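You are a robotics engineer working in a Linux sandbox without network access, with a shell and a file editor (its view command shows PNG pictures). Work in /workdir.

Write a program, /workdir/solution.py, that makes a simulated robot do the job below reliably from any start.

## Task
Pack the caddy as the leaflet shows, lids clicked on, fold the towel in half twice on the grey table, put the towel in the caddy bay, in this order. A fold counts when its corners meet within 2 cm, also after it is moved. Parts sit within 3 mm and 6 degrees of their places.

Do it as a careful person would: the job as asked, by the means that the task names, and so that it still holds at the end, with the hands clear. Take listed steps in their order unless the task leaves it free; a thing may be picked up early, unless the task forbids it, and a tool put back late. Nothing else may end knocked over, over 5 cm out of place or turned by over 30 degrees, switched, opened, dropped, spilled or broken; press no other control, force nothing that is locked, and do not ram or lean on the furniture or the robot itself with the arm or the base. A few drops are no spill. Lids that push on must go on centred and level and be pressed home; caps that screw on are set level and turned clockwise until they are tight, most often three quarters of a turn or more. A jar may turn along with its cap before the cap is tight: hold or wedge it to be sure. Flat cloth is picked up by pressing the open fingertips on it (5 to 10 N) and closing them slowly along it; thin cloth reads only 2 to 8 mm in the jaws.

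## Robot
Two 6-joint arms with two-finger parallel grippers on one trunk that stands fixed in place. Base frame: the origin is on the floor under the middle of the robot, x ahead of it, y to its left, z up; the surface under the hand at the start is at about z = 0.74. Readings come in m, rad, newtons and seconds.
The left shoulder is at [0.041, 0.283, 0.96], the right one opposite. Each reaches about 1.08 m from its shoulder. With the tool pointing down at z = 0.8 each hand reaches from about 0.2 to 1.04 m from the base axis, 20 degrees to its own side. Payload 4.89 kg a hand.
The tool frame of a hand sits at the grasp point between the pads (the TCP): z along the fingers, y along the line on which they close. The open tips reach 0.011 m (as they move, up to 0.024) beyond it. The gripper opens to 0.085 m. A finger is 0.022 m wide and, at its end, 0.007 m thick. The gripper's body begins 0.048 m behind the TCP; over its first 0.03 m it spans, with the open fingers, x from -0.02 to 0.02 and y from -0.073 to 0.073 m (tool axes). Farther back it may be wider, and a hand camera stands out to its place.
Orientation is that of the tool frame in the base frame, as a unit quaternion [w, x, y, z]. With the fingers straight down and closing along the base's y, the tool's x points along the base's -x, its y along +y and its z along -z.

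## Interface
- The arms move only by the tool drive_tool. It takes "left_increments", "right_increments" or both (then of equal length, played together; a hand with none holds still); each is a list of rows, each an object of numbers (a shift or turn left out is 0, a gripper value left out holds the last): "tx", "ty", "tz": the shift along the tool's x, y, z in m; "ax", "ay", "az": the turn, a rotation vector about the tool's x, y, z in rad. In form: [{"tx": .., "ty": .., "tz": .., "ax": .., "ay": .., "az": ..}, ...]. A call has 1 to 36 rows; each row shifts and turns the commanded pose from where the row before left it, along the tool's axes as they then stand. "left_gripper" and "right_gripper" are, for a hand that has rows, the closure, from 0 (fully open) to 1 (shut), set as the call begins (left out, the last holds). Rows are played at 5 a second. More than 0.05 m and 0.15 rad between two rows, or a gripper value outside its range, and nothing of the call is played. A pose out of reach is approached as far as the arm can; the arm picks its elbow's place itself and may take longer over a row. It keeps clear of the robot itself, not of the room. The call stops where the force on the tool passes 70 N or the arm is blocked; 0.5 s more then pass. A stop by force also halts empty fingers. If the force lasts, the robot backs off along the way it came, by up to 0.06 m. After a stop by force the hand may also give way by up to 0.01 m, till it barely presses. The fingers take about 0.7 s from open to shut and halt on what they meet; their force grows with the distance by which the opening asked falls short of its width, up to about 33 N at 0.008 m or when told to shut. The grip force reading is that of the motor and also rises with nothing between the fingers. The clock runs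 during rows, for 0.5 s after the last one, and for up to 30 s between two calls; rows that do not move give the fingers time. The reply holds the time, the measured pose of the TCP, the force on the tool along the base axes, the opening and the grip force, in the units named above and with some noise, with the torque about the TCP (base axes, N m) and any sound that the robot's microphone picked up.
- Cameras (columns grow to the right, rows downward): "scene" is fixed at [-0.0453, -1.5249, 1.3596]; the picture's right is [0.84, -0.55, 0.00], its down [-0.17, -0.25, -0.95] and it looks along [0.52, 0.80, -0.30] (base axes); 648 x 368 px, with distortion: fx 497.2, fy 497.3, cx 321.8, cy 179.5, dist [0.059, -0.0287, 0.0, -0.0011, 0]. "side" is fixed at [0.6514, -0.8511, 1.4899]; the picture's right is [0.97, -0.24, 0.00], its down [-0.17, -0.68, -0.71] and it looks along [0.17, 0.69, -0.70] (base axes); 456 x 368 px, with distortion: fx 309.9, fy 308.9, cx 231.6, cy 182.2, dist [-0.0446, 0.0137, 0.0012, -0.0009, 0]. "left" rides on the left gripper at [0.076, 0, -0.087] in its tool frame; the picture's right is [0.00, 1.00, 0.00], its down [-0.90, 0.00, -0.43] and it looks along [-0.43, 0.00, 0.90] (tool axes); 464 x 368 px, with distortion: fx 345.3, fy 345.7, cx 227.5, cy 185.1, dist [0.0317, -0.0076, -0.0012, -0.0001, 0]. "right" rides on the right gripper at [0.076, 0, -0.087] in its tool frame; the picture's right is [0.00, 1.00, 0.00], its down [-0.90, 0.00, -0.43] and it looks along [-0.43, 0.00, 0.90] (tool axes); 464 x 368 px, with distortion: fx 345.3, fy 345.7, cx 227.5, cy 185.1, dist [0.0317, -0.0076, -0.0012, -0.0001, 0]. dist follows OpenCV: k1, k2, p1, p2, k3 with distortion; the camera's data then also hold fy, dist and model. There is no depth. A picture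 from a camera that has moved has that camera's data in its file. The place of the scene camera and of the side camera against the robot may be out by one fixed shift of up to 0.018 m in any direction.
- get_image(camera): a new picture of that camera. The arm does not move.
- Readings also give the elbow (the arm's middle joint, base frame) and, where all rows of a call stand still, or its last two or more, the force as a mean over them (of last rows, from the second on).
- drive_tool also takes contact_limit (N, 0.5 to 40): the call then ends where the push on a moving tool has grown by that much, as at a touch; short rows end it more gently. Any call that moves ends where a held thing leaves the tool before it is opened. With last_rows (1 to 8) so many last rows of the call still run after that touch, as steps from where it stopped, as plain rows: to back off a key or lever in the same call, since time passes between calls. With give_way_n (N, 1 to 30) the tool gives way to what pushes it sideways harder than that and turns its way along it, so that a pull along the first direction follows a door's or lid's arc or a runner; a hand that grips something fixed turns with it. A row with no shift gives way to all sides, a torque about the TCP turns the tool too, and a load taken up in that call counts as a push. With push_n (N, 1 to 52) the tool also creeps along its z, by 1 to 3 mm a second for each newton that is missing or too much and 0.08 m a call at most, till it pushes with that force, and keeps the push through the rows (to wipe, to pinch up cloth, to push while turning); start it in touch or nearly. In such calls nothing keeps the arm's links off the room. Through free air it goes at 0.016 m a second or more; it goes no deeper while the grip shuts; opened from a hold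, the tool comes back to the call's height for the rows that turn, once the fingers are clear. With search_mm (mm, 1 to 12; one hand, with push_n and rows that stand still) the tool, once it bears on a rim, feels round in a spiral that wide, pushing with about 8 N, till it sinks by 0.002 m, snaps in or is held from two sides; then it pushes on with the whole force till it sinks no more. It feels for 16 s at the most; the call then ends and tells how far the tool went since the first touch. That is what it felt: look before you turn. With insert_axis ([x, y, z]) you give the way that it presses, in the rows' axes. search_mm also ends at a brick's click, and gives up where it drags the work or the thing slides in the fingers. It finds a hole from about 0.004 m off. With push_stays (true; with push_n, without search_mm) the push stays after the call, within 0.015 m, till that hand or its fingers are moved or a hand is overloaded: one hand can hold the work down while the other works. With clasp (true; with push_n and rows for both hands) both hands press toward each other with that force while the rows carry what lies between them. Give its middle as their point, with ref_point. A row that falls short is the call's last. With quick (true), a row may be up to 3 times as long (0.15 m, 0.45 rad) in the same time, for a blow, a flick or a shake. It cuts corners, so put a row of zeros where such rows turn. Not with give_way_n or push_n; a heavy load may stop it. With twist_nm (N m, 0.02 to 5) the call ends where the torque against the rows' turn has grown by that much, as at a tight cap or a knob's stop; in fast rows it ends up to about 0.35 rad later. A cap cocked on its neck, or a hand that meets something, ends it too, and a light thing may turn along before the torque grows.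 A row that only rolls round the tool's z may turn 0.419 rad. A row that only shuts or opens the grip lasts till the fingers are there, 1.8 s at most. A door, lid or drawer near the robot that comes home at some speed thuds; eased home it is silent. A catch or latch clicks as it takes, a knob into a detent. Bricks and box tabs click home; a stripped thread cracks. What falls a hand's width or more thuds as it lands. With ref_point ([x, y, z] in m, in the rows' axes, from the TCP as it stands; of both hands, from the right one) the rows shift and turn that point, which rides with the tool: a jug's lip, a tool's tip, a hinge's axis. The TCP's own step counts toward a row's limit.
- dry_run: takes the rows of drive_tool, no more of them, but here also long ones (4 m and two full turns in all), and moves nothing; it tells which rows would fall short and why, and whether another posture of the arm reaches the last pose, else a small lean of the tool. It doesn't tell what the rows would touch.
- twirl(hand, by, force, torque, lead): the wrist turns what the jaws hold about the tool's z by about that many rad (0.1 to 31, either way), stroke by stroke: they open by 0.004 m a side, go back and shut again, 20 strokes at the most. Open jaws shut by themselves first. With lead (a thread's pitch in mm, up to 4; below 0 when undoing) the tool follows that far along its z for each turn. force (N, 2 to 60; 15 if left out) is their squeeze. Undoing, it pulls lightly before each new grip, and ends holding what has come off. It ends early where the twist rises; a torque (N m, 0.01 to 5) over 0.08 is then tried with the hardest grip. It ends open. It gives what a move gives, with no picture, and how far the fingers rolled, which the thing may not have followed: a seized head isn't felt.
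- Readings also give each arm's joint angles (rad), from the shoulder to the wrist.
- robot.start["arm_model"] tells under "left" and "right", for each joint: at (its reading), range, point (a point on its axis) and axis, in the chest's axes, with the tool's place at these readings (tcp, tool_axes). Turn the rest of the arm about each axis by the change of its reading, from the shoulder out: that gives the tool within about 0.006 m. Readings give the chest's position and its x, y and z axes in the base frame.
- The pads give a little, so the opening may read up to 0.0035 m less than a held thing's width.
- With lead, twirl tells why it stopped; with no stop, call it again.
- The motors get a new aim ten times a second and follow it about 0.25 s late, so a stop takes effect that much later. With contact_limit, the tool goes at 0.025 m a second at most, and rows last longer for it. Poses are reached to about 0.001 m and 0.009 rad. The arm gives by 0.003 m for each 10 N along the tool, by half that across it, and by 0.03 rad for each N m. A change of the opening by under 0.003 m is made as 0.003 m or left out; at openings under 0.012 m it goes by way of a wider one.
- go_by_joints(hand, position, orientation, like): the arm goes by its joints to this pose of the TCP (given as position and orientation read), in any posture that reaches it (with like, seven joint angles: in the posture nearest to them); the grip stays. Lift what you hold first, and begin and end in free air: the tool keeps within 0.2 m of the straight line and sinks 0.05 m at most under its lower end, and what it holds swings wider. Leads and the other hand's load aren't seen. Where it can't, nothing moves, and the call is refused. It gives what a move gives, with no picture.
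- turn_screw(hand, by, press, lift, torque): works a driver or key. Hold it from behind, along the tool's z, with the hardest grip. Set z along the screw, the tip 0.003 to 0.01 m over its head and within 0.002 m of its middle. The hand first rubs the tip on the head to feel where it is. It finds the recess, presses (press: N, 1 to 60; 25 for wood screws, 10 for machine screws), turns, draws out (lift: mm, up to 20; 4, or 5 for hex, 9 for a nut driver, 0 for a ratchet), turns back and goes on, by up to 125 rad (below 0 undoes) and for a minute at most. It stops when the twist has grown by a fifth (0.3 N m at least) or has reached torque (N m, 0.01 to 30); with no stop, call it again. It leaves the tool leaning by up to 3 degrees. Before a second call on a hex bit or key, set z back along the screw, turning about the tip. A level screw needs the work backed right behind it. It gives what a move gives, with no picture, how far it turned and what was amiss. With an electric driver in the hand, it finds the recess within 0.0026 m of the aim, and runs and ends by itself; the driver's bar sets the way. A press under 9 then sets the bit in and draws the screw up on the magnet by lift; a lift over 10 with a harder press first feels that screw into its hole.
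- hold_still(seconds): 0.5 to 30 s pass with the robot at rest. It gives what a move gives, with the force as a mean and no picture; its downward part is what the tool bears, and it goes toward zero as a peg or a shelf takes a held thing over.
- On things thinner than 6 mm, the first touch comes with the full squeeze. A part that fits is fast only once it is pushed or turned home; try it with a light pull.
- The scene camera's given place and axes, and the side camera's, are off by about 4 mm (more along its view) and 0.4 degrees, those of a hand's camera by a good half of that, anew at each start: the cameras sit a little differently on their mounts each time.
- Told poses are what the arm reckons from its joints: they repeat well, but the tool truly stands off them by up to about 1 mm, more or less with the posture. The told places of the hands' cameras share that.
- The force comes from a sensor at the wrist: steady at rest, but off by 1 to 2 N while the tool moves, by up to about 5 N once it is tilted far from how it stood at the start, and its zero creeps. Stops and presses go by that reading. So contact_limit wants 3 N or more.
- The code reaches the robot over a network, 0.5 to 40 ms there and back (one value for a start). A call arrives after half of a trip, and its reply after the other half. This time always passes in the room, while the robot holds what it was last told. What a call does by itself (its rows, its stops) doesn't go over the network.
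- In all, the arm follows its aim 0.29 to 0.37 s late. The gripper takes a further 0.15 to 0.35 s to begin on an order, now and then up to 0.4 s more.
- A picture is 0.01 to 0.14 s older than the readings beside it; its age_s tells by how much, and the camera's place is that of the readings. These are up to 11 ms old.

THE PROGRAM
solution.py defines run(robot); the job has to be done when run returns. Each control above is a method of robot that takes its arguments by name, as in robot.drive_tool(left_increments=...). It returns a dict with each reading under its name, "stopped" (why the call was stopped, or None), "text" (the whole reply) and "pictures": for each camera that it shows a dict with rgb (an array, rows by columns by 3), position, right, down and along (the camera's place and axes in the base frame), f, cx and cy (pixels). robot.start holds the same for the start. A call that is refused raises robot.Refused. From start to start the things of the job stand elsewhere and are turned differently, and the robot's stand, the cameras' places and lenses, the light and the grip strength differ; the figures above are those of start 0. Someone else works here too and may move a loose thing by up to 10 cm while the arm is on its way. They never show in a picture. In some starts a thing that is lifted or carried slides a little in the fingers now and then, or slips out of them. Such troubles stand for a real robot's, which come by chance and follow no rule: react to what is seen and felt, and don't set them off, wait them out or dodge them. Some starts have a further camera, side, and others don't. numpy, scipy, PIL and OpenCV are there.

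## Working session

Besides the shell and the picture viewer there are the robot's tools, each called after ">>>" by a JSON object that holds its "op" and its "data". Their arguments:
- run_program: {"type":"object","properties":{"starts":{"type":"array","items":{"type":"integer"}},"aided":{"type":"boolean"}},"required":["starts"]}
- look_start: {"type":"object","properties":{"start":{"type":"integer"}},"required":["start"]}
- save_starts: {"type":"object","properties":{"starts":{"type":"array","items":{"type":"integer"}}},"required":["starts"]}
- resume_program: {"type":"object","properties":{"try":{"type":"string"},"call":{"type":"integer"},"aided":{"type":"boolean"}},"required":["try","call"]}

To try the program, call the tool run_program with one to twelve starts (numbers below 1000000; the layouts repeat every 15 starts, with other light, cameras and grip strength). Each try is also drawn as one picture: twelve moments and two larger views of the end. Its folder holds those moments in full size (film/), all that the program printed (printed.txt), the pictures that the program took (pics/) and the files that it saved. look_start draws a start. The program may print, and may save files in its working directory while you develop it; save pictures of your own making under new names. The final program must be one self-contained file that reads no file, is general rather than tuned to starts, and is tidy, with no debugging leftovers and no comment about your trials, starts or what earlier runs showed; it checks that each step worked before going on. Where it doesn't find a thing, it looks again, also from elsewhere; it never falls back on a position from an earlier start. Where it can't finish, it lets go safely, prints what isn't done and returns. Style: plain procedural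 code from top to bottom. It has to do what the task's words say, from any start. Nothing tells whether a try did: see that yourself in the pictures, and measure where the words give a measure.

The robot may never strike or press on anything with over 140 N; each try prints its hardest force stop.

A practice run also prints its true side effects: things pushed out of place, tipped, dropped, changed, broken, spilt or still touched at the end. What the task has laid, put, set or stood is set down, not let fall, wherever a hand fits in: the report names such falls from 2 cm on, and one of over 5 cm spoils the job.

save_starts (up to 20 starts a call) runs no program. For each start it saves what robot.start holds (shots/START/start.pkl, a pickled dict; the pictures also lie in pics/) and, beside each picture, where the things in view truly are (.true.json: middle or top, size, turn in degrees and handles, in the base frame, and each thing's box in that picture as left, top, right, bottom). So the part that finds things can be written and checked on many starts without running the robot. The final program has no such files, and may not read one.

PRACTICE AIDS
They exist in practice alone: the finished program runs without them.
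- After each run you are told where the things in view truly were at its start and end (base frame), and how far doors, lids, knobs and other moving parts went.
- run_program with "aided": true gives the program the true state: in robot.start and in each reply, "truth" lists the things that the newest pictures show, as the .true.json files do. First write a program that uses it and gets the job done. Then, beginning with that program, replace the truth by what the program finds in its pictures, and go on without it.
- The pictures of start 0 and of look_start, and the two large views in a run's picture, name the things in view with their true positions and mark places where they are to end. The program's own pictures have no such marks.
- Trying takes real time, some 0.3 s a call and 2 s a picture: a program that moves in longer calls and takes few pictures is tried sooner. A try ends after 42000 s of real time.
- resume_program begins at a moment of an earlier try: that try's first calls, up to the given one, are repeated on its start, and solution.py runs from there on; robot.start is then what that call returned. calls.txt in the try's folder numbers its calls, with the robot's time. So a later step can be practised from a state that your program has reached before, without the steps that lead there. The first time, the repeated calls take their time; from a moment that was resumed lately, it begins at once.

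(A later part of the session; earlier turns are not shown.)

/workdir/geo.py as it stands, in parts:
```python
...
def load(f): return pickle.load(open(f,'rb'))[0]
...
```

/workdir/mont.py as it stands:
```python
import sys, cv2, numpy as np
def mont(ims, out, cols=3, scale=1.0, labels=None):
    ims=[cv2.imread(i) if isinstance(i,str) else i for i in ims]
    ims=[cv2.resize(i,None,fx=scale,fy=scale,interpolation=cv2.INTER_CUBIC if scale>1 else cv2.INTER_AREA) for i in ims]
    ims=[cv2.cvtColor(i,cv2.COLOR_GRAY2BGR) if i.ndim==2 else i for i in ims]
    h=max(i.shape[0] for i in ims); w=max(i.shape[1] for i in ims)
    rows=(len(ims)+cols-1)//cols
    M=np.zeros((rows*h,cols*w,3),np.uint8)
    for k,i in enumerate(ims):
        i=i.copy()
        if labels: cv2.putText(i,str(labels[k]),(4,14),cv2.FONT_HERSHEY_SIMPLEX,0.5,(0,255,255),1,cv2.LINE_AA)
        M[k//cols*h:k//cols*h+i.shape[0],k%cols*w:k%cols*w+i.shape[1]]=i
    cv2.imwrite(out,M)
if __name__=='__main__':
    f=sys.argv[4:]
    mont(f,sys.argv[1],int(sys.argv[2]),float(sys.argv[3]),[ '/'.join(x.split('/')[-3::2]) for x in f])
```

```bash
cd /workdir; for s in $(seq 0 11); do echo "== $s"; grep -E "TRIAL|RESULT|!|no corner|Not done" runs/008_start$s/log.txt | sed -E 's/^\[[^]]*\] //' | sed -E 's/TRIAL \([^)]*\) A (\[[^]]*\]) seen (\[[^]]*\]) angle ([0-9]+)\.[0-9]+.*/  A \1 seen \2 ang \3/' | cut -c1-170; done
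```

```text
== 0
  A [0.671 0.371 0.743] seen [-0.2309  1.2093] ang 87
RESULT (45, 8, 8, 42, 3) z 0.7431 0.7432 open 0.0032 0.0032 corner-tips closed [-2.  0. -0.] lifted [-1.  1.  0.]
  A [0.66  0.387 0.743] seen [-0.7294 -0.1648] ang 103
RESULT (0, 8, 10, 42, 3) z 0.7428 0.7436 open 0.0040 0.0036 corner-tips closed [-3. -1.  0.] lifted [-3. -0.  1.]
  A [0.639 0.397 0.743] seen [-0.3886  0.2366] ang 96
RESULT (90, 33, 10, 42, 3) z 0.7436 0.7431 open 0.0048 0.0048 corner-tips closed [-15. -12.  -2.] lifted [ -6. -11. -18.]
  A [0.637 0.415 0.743] seen [-0.8039  2.2962] ang 89
   ! do_towel ['stopped in row 3 (left hand): the held thing left the tool; the commanded pose is now the measured one']
RESULT (-45, 11, 11, 42, 3) z 0.7428 0.7430 open 0.0036 0.0000 corner-tips closed [-13. -13.   2.] lifted [-18. -15. -42.]
== 1
  A [0.642 0.351 0.743] seen [-4.1682  2.5965] ang 85
RESULT (45, 14, 14, 42, 3) z 0.7427 0.7427 open 0.0064 0.0060 corner-tips closed [-1. -1. -1.] lifted [-1. -0. -0.]
  A [0.632 0.364 0.743] seen [-2.2923  3.5675] ang 103
RESULT (0, 16, 10, 42, 3) z 0.7425 0.7426 open 0.0072 0.0040 corner-tips closed [-18.  -1.   6.] lifted [-19.  -1.   6.]
  A [0.611 0.38  0.743] seen [-4.8176 -0.7537] ang 92
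RESULT (90, 10, 8, 42, 3) z 0.7430 0.7427 open 0.0052 0.0052 corner-tips closed [-1. -7. -1.] lifted [-1. -6. -1.]
  A [0.604 0.403 0.743] seen [-2.6781  0.8511] ang 90
RESULT (-45, 18, 18, 42, 3) z 0.7432 0.7428 open 0.0048 0.0044 corner-tips closed [-23. -22.   0.] lifted [-23. -22.   1.]
== 2
  A [0.688 0.36  0.743] seen [-1.2138  3.1632] ang 86
RESULT (45, 20, 20, 42, 3) z 0.7427 0.7425 open 0.0045 0.0045 corner-tips closed [-6. -6. -1.] lifted [ -3.  -2. -10.]
  A [0.679 0.377 0.743] seen [-2.6544  0.8628] ang 96
RESULT (0, 25, 10, 42, 3) z 0.7429 0.7427 open 0.0039 0.0039 corner-tips closed [-24.  -1.   0.] lifted [-25.  -1.   2.]
  A [0.662 0.387 0.743] seen [-1.3559  1.425 ] ang 94
   ! do_towel ['stopped in row 3 (left hand): the held thing left the tool; the commanded pose is now the measured one']
RESULT (90, 10, 16, 42, 3) z 0.7433 0.7429 open 0.0000 0.0000 corner-tips closed [ -0. -18.  -1.] lifted [-24. -17. -41.]
  A [0.66  0.404 0.743] seen [-0.2548 -2.0755] ang 92
RESULT (-45, 33, 33, 42, 3) z 0.7435 0.7432 open 0.0000 0.0000 corner-tips closed [-32. -35.  10.] lifted [-34. -41. -44.]
== 3
  A [0.65  0.316 0.743] seen [-2.0343  1.8275] ang 88
RESULT (45, 4, 4, 42, 3) z 0.7429 0.7428 open 0.0044 0.0044 corner-tips closed [-1. -0.  0.] lifted [-2.  0.  1.]
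  A [0.632 0.331 0.743] seen [-2.1462  1.679 ] ang 100
RESULT (0, 33, 10, 42, 3) z 0.7426 0.7427 open 0.0044 0.0044 corner-tips closed [-27. -14.   5.] lifted [-27. -14.   6.]
  A [0.611 0.34  0.743] seen [-1.7204 -0.2575] ang 91
RESULT (90, 10, 25, 42, 3) z 0.7431 0.7437 open 0.0047 0.0025 corner-tips closed [ -6. -21.   1.] lifted [  0. -23.   1.]
  A [0.594 0.345 0.745] seen [2.1658 0.0929] ang 87
RESULT (45, 25, 25, 42, 1) z 0.7435 0.7431 open 0.0044 0.0044 corner-tips closed [-12. -12.  -1.] lifted [-10. -10. -16.]
== 4
  A [0.619 0.255 0.743] seen [-1.9338  5.07  ] ang 85
RESULT (45, 32, 32, 42, 3) z 0.7434 0.7434 open 0.0064 0.0059 corner-tips closed [-21. -18.  -0.] lifted [-14.  -8. -23.]
  A [0.612 0.27  0.743] seen [0.4731 2.6162] ang 98
RESULT (0, 2, 10, 42, 3) z 0.7425 0.7424 open 0.0053 0.0053 corner-tips closed [-0. -1.  1.] lifted [-0. -1.  1.]
  A [0.597 0.275 0.743] seen [-1.8311  1.7353] ang 99
RESULT (90, 10, 33, 42, 3) z 0.7429 0.7433 open 0.0048 0.0048 corner-tips closed [-10. -32.  -0.] lifted [ -8. -32.  -2.]
  A [0.591 0.303 0.743] seen [-0.3126 -0.0098] ang 87
RESULT (45, 8, 8, 42, 1) z 0.7426 0.7429 open 0.0039 0.0036 corner-tips closed [ 0. -1.  1.] lifted [-0. -1.  1.]
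== 5
  A [0.622 0.431 0.743] seen [-0.1761  4.4304] ang 86
RESULT (45, 25, 25, 60, 3) z 0.7433 0.7428 open 0.0049 0.0046 corner-tips closed [-4. -3. -2.] lifted [ -3.  -2. -10.]
  A [0.605 0.451 0.744] seen [-0.2047  3.304 ] ang 93
RESULT (0, 42, 10, 42, 3) z 0.7424 0.7423 open 0.0065 0.0061 corner-tips closed [-38.  -9.   4.] lifted [-39.  -8.   4.]
  A [0.589 0.457 0.742] seen [0.4316 3.9994] ang 90
RESULT (90, 10, 42, 42, 3) z 0.7428 0.7428 open 0.0057 0.0057 corner-tips closed [-19. -28.  12.] lifted [-17. -31.  12.]
  A [0.582 0.482 0.743] seen [-1.9509  1.3982] ang 85
RESULT (0, 10, 10, 42, 1) z 0.7426 0.7424 open 0.0034 0.0034 corner-tips closed [-12.  -1.  -7.] lifted [-12.  -0.  -7.]
== 6
  A [0.639 0.424 0.743] seen [-0.1374  2.9728] ang 86
RESULT (45, 14, 14, 60, 3) z 0.7423 0.7419 open 0.0044 0.0040 corner-tips closed [-1. -0.  0.] lifted [-1.  0.  0.]
  A [0.618 0.447 0.743] seen [-0.4814  3.4324] ang 93
RESULT (0, 8, 22, 60, 3) z 0.7424 0.7422 open 0.0044 0.0040 corner-tips closed [-3. -1.  4.] lifted [-4. -1.  4.]
  A [0.595 0.453 0.743] seen [ 0.2688 -0.2742] ang 93
RESULT (90, 22, 16, 60, 3) z 0.7426 0.7422 open 0.0048 0.0048 corner-tips closed [ -1. -13.   2.] lifted [ -1. -12.   2.]
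  A [0.595 0.489 0.743] seen [-0.7459 -1.6249] ang 92
RESULT (0, 33, 33, 42, 1) z 0.7429 0.7432 open 0.0053 0.0048 corner-tips closed [-33. -17.  -0.] lifted [-34. -10. -13.]
== 7
  A [0.656 0.398 0.743] seen [-3.2258  2.2165] ang 86
RESULT (0, 16, 22, 60, 3) z 0.7423 0.7425 open 0.0083 0.0079 corner-tips closed [-15.  -2.   2.] lifted [-15.  -2.   3.]
  A [0.638 0.411 0.743] seen [-2.4496  1.1643] ang 86
RESULT (90, 22, 8, 60, 3) z 0.7423 0.7429 open 0.0043 0.0043 corner-tips closed [-1. -3.  1.] lifted [-1. -4.  1.]
  A [0.633 0.438 0.743] seen [-3.2759  0.2022] ang 92
RESULT (0, 8, 33, 42, 3) z 0.7433 0.7431 open 0.0059 0.0056 corner-tips closed [-12. -14.  -2.] lifted [-10.  -5. -16.]
  A [0.623 0.447 0.743] seen [-2.6472  0.6693] ang 89
RESULT (45, 14, 14, 42, 1) z 0.7429 0.7426 open 0.0043 0.0043 corner-tips closed [-0. -1. -1.] lifted [-1. -1. -0.]
== 8
  A [0.618 0.298 0.743] seen [-3.5268  1.3522] ang 84
RESULT (0, 33, 22, 60, 3) z 0.7429 0.7426 open 0.0084 0.0084 corner-tips closed [-30. -10.   0.] lifted [-30.  -8.   0.]
  A [0.598 0.32  0.743] seen [-3.233  0.209] ang 82
RESULT (90, 22, 33, 60, 3) z 0.7429 0.7441 open 0.0060 0.0048 corner-tips closed [ -5. -32.  10.] lifted [ -3. -32.  11.]
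  A [0.594 0.357 0.743] seen [ 1.     -0.4952] ang 90
RESULT (0, 16, 33, 42, 3) z 0.7434 0.7431 open 0.0040 0.0040 corner-tips closed [-16. -15.  -0.] lifted [-18.  -6. -15.]
  A [0.588 0.365 0.743] seen [-1.2861  0.    ] ang 89
RESULT (45, 6, 6, 30, 2) z 0.7427 0.7429 open 0.0048 0.0044 corner-tips closed [-1. -1.  3.] lifted [ 0. -1.  3.]
== 9
  A [0.622 0.268 0.743] seen [-3.4397  3.1881] ang 85
RESULT (0, 33, 33, 42, 3) z 0.7438 0.7435 open 0.0044 0.0040 corner-tips closed [-29. -20.  -0.] lifted [-33.  -8. -16.]
  A [0.617 0.28  0.743] seen [-1.6389  2.9728] ang 87
RESULT (90, 33, 8, 42, 3) z 0.7436 0.7433 open 0.0040 0.0040 corner-tips closed [-15.  -8.  -2.] lifted [ -7.  -7. -17.]
  A [0.61  0.296 0.743] seen [ 0.8446 -2.439 ] ang 89
RESULT (45, 39, 39, 42, 3) z 0.7439 0.7435 open 0.0048 0.0048 corner-tips closed [-27. -24.   1.] lifted [-10.  -7. -35.]
  A [0.606 0.316 0.743] seen [-3.2947  1.8345] ang 97
RESULT (0, 8, 5, 30, 2) z 0.7435 0.7458 open 0.0033 0.0024 corner-tips closed [-9. -1.  1.] lifted [-9. -0.  0.]
== 10
  A [0.61  0.401 0.743] seen [-3.5006  5.0131] ang 84
RESULT (90, 33, 16, 42, 3) z 0.7431 0.7431 open 0.0043 0.0043 corner-tips closed [-17. -15.  -0.] lifted [ -8. -15. -17.]
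  A [0.6   0.418 0.743] seen [-2.5045  3.5163] ang 88
RESULT (0, 16, 48, 60, 3) z 0.7433 0.7431 open 0.0104 0.0101 corner-tips closed [-14. -27.  -0.] lifted [-16. -10. -29.]
  A [0.591 0.419 0.743] seen [-3.6239  5.2042] ang 79
RESULT (45, 8, 8, 42, 3) z 0.7428 0.7429 open 0.0043 0.0043 corner-tips closed [-0. -2.  2.] lifted [-0. -2.  3.]
  A [0.576 0.428 0.737] seen [-1.8009  5.7318] ang 101
RESULT (90, 5, 8, 30, 2) z 0.7426 0.7418 open 0.0029 0.0029 corner-tips closed [ -7.  -8. -12.] lifted [-10. -10. -11.]
== 11
  A [0.651 0.443 0.743] seen [-2.163   4.8006] ang 83
RESULT (90, 33, 33, 42, 3) z 0.7466 0.7491 open 0.0037 0.0037 corner-tips closed [-22. -32.  -6.] lifted [ -8. -34. -25.]
  A [0.645 0.457 0.743] seen [-2.5965  3.9251] ang 87
RESULT (0, 16, 28, 76, 4) z 0.7449 0.7450 open 0.0059 0.0048 corner-tips closed [-19.  -2.   6.] lifted [-20.  -2.   6.]
  A [0.625 0.477 0.743] seen [-3.2035  2.9583] ang 86
RESULT (45, 20, 20, 76, 4) z 0.7426 0.7420 open 0.0063 0.0063 corner-tips closed [ 1. -3.  1.] lifted [ 1. -3.  0.]
  A [0.597 0.506 0.743] seen [-3.4971  4.0873] ang 90
RESULT (-45, 25, 25, 70, 4) z 0.7445 0.7445 open 0.0078 0.0048 corner-tips closed [-21. -21.  19.] lifted [-24. -19.  20.]
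```

```bash
cd /workdir && ls runs/008_start0/*.pkl | head -20; python3 - <<'EOF'
import glob,pickle,cv2
from mont import mont
ims=[];lab=[]
for s,t in ((0,0),(1,0),(6,0),(0,1),(7,1),(8,3),(1,1),(2,0)):
    f=sorted(glob.glob(f'runs/008_start{s}/*_right_tw.pkl'))
    for k in (0,1):
        im=pickle.load(open(f[2*t+k],'rb'))[0]['rgb'][::-1,::-1,::-1]
        ims.append(im[60:300,110:350]); lab.append(f's{s} t{t}')
mont(ims,'v/p8.png',4,1.3,lab)
EOF
```

```text
runs/008_start0/003_left_tw.pkl
runs/008_start0/009_right_tw.pkl
runs/008_start0/011_right_tw.pkl
runs/008_start0/012_left_do_towel.pkl
runs/008_start0/017_left_tw.pkl
runs/008_start0/023_right_tw.pkl
runs/008_start0/025_right_tw.pkl
runs/008_start0/026_left_do_towel.pkl
runs/008_start0/031_left_tw.pkl
runs/008_start0/037_right_tw.pkl
runs/008_start0/039_right_tw.pkl
runs/008_start0/040_left_do_towel.pkl
runs/008_start0/045_left_tw.pkl
runs/008_start0/051_right_tw.pkl
runs/008_start0/053_right_tw.pkl
runs/008_start0/054_left_do_towel.pkl
runs/008_start0/059_left_tw.pkl
```

View /workdir/v/p8.png

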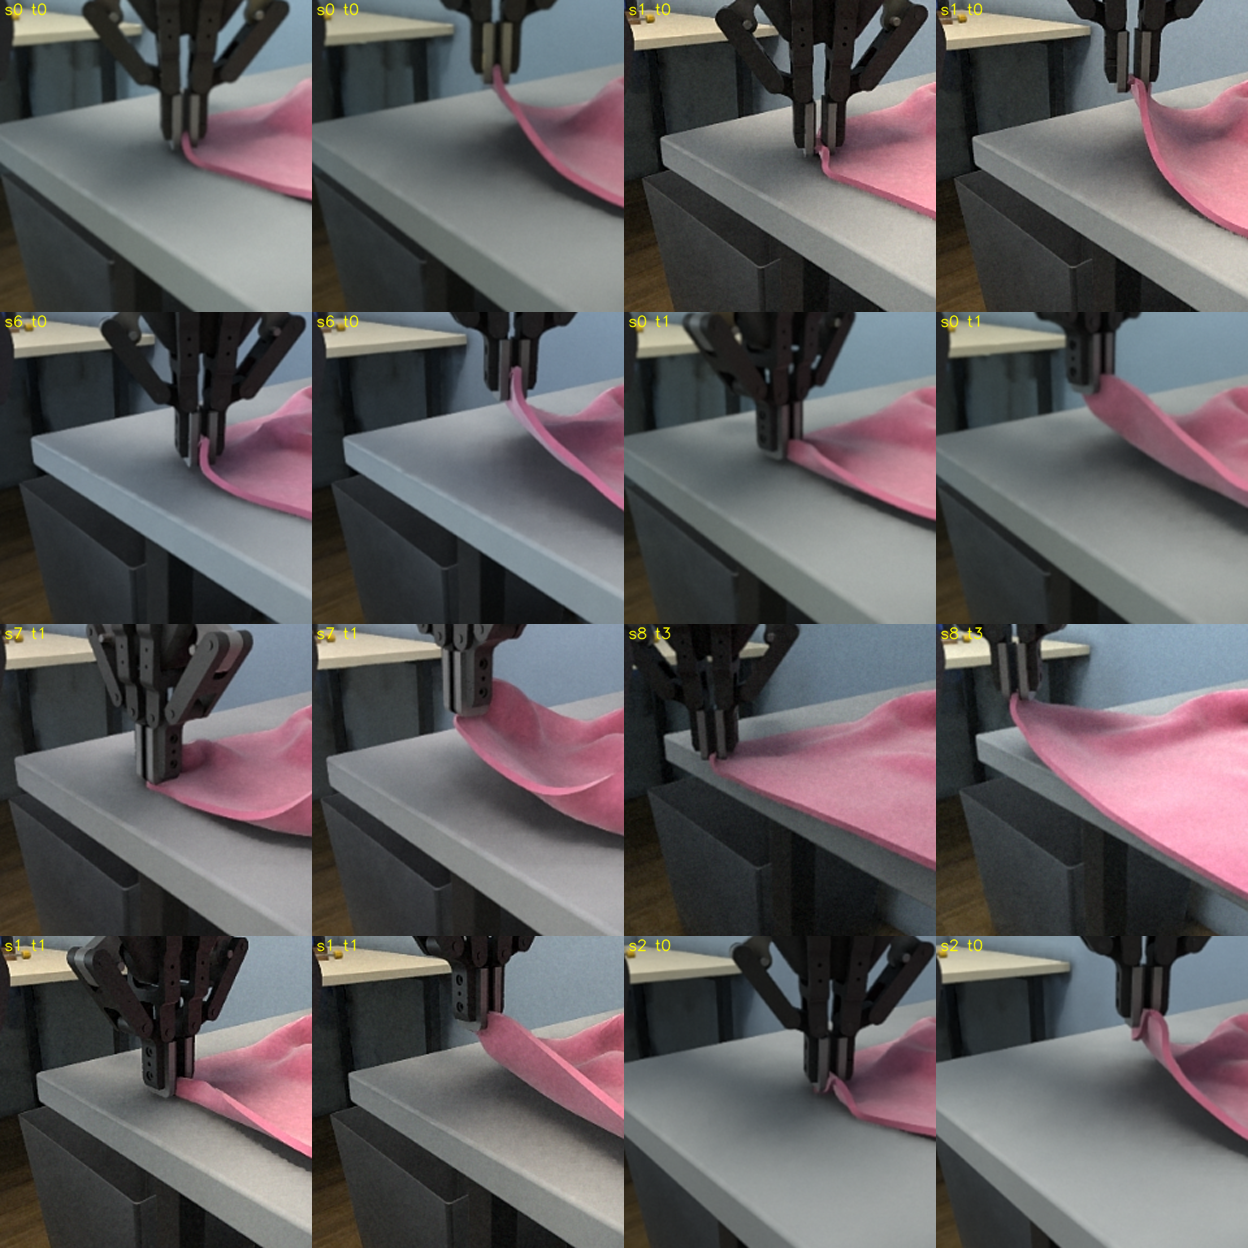

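```bash
cd /workdir
grep -h -E "watch|lid top|lid press" runs/007_start*/log.txt | cut -c1-140 | head -70
```

```text
[ 285.8 c169] lid top 0.0023 [-0.7  0.4  1.2]
[ 288.7 c170] lid press 25 0.0014 [-2.5  2.5 25.1]
[ 328.4 c192] lid top 0.0025 [0.7 0.8 0.5]
[ 330.6 c193] lid press 25 0.0008 [-3.9  0.7 25.4]
[ 390.1 c231] lid top 0.0024 [0.6 0.3 1.6]
[ 393.1 c232] lid press 25 0.0012 [ 0.1 -0.3 24.5]
[ 455.3 c269] sight ('stopwatch', 'black') -> [ 0.981  -0.4905  2.4612]
[ 463.6 c275] pick ('stopwatch', 'black') -> False
[ 477.5 c281] sight ('stopwatch', 'black') -> [ 0.7294 -0.3698  2.5614]
[ 486.6 c287] pick ('stopwatch', 'black') -> True
[ 493.5 c289] watch in hand [-0.     -0.0005 -0.0034] 1.0000
[ 499.9 c293] watch short 0.0071 [ 0.3 -1.4 -0.8]
[ 501.1 c294] Trying again: the stopwatch doesn't go into its pocket
[ 520.3 c307] sight ('stopwatch', 'black') -> [ 0.7202 -0.4085  0.0844]
[ 528.8 c313] pick ('stopwatch', 'black') -> True
[ 532.3 c315] watch in hand [-0.0002 -0.0003 -0.001 ] 1.0000
[ 538.2 c318] watch short 0.0002 [0.5 0.3 1. ]
[ 540.8 c321] sight ('stopwatch', 'black') -> [ 0.6863 -0.5283 -0.111 ]
[ 540.8 c321] watch off [-0.0004  0.0001  0.0017]
[ 324.4 c188] lid top 0.0021 [-0.6 -0.3  1. ]
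[ 327.8 c189] lid press 25 0.0012 [-4.7  1.4 27.9]
[ 374.0 c216] lid top 0.0021 [-0.4 -0.2  0.5]
[ 376.3 c217] lid press 25 0.0002 [-2.5 -0.3 24.6]
[ 445.0 c256] sight ('stopwatch', 'black') -> [ 0.992  -0.5633  2.6446]
[ 450.8 c259] pick ('stopwatch', 'black') -> False
[ 464.5 c265] sight ('stopwatch', 'black') -> [ 0.7304 -0.4199  2.7452]
[ 472.6 c271] pick ('stopwatch', 'black') -> True
[ 479.1 c273] watch in hand [-0.0008  0.0004 -0.003 ] 1.0000
[ 486.1 c277] watch short 0.0000 [-1.1 -0.1  1.5]
[ 488.6 c280] sight ('stopwatch', 'black') -> [ 0.6911 -0.5758 -0.0714]
[ 488.6 c280] watch off [-0.0006  0.0004  0.0015]
[ 308.1 c178] lid top 0.0020 [ 0.5 -0.2  1.2]
[ 311.1 c179] lid press 25 0.0010 [-3.7 -0.7 25.3]
[ 347.9 c200] lid top 0.0020 [0.8 0.1 1.1]
[ 350.9 c201] lid press 25 0.0009 [-1.2 -0.8 25.2]
[ 411.9 c237] lid top 0.0020 [0.2 0.2 1. ]
[ 414.9 c238] lid press 25 0.0003 [-0.9  0.7 23.8]
[ 479.3 c273] lid top 0.0022 [-0.5 -0.6  0.4]
[ 482.5 c274] lid press 25 0.0016 [-2.1 -0.5 24.2]
[ 485.5 c275] lid press 40 0.0007 [-5.3  0.6 38.3]
[ 514.7 c303] sight ('stopwatch', 'black') -> [ 0.9686 -0.4192 -1.951 ]
[ 523.6 c309] pick ('stopwatch', 'black') -> False
[ 539.3 c315] sight ('stopwatch', 'black') -> [ 0.7298 -0.347  -1.8977]
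[ 549.0 c321] pick ('stopwatch', 'black') -> True
[ 565.6 c331] sight ('stopwatch', 'black') -> [ 0.711  -0.4103  1.8571]
[ 575.0 c337] pick ('stopwatch', 'black') -> True
[ 579.6 c339] watch in hand [-0.0003  0.0012  0.0035] 1.0000
[ 585.5 c342] watch short 0.0007 [-0.4 -0.5  0.2]
[ 588.2 c345] sight ('stopwatch', 'black') -> [ 0.6991 -0.5049 -0.0214]
[ 588.2 c345] watch off [-0.0003 -0.0007 -0.0001]
[ 335.2 c211] lid top 0.0019 [ 0.  -0.4  0.7]
[ 337.4 c212] lid press 25 0.0011 [-1.3 -0.7 24.8]
[ 340.3 c213] lid press 40 0.0004 [-4.9  0.1 39.2]
[ 441.1 c276] lid top 0.0022 [ 0.4 -0.7  1.1]
[ 443.3 c277] lid press 25 0.0002 [-2.9 -1.4 24.8]
[ 470.1 c306] sight ('stopwatch', 'black') -> [ 0.8863 -0.5863  0.3385]
[ 479.0 c312] pick ('stopwatch', 'black') -> True
[ 482.8 c314] watch in hand [-0.0006  0.0009 -0.0033] 1.0000
[ 491.5 c320] watch short 0.0008 [ 0.4 -0.3  1.5]
[ 494.0 c323] sight ('stopwatch', 'black') -> [ 0.7234 -0.4724  0.042 ]
[ 494.0 c323] watch off [-0.0002 -0.0008  0.0032]
[ 362.2 c218] lid top 0.0020 [-0.3  0.1  1.5]
[ 364.4 c219] lid press 25 0.0006 [-3.6 -0.2 24.4]
[ 400.4 c240] lid top 0.0022 [-0.4 -0.4  1.2]
[ 402.7 c241] lid press 25 0.0003 [-3.5  0.5 25.1]
[ 444.4 c266] sight ('stopwatch', 'black') -> [ 0.9701 -0.5925 -0.1038]
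[ 453.0 c272] pick ('stopwatch', 'black') -> False
[ 468.3 c278] sight ('stopwatch', 'black') -> [ 0.7386 -0.403   0.0806]
[ 476.7 c284] pick ('stopwatch', 'black') -> True
[ 480.5 c286] watch in hand [ 0.0004  0.0009 -0.0093] 1.0000
```

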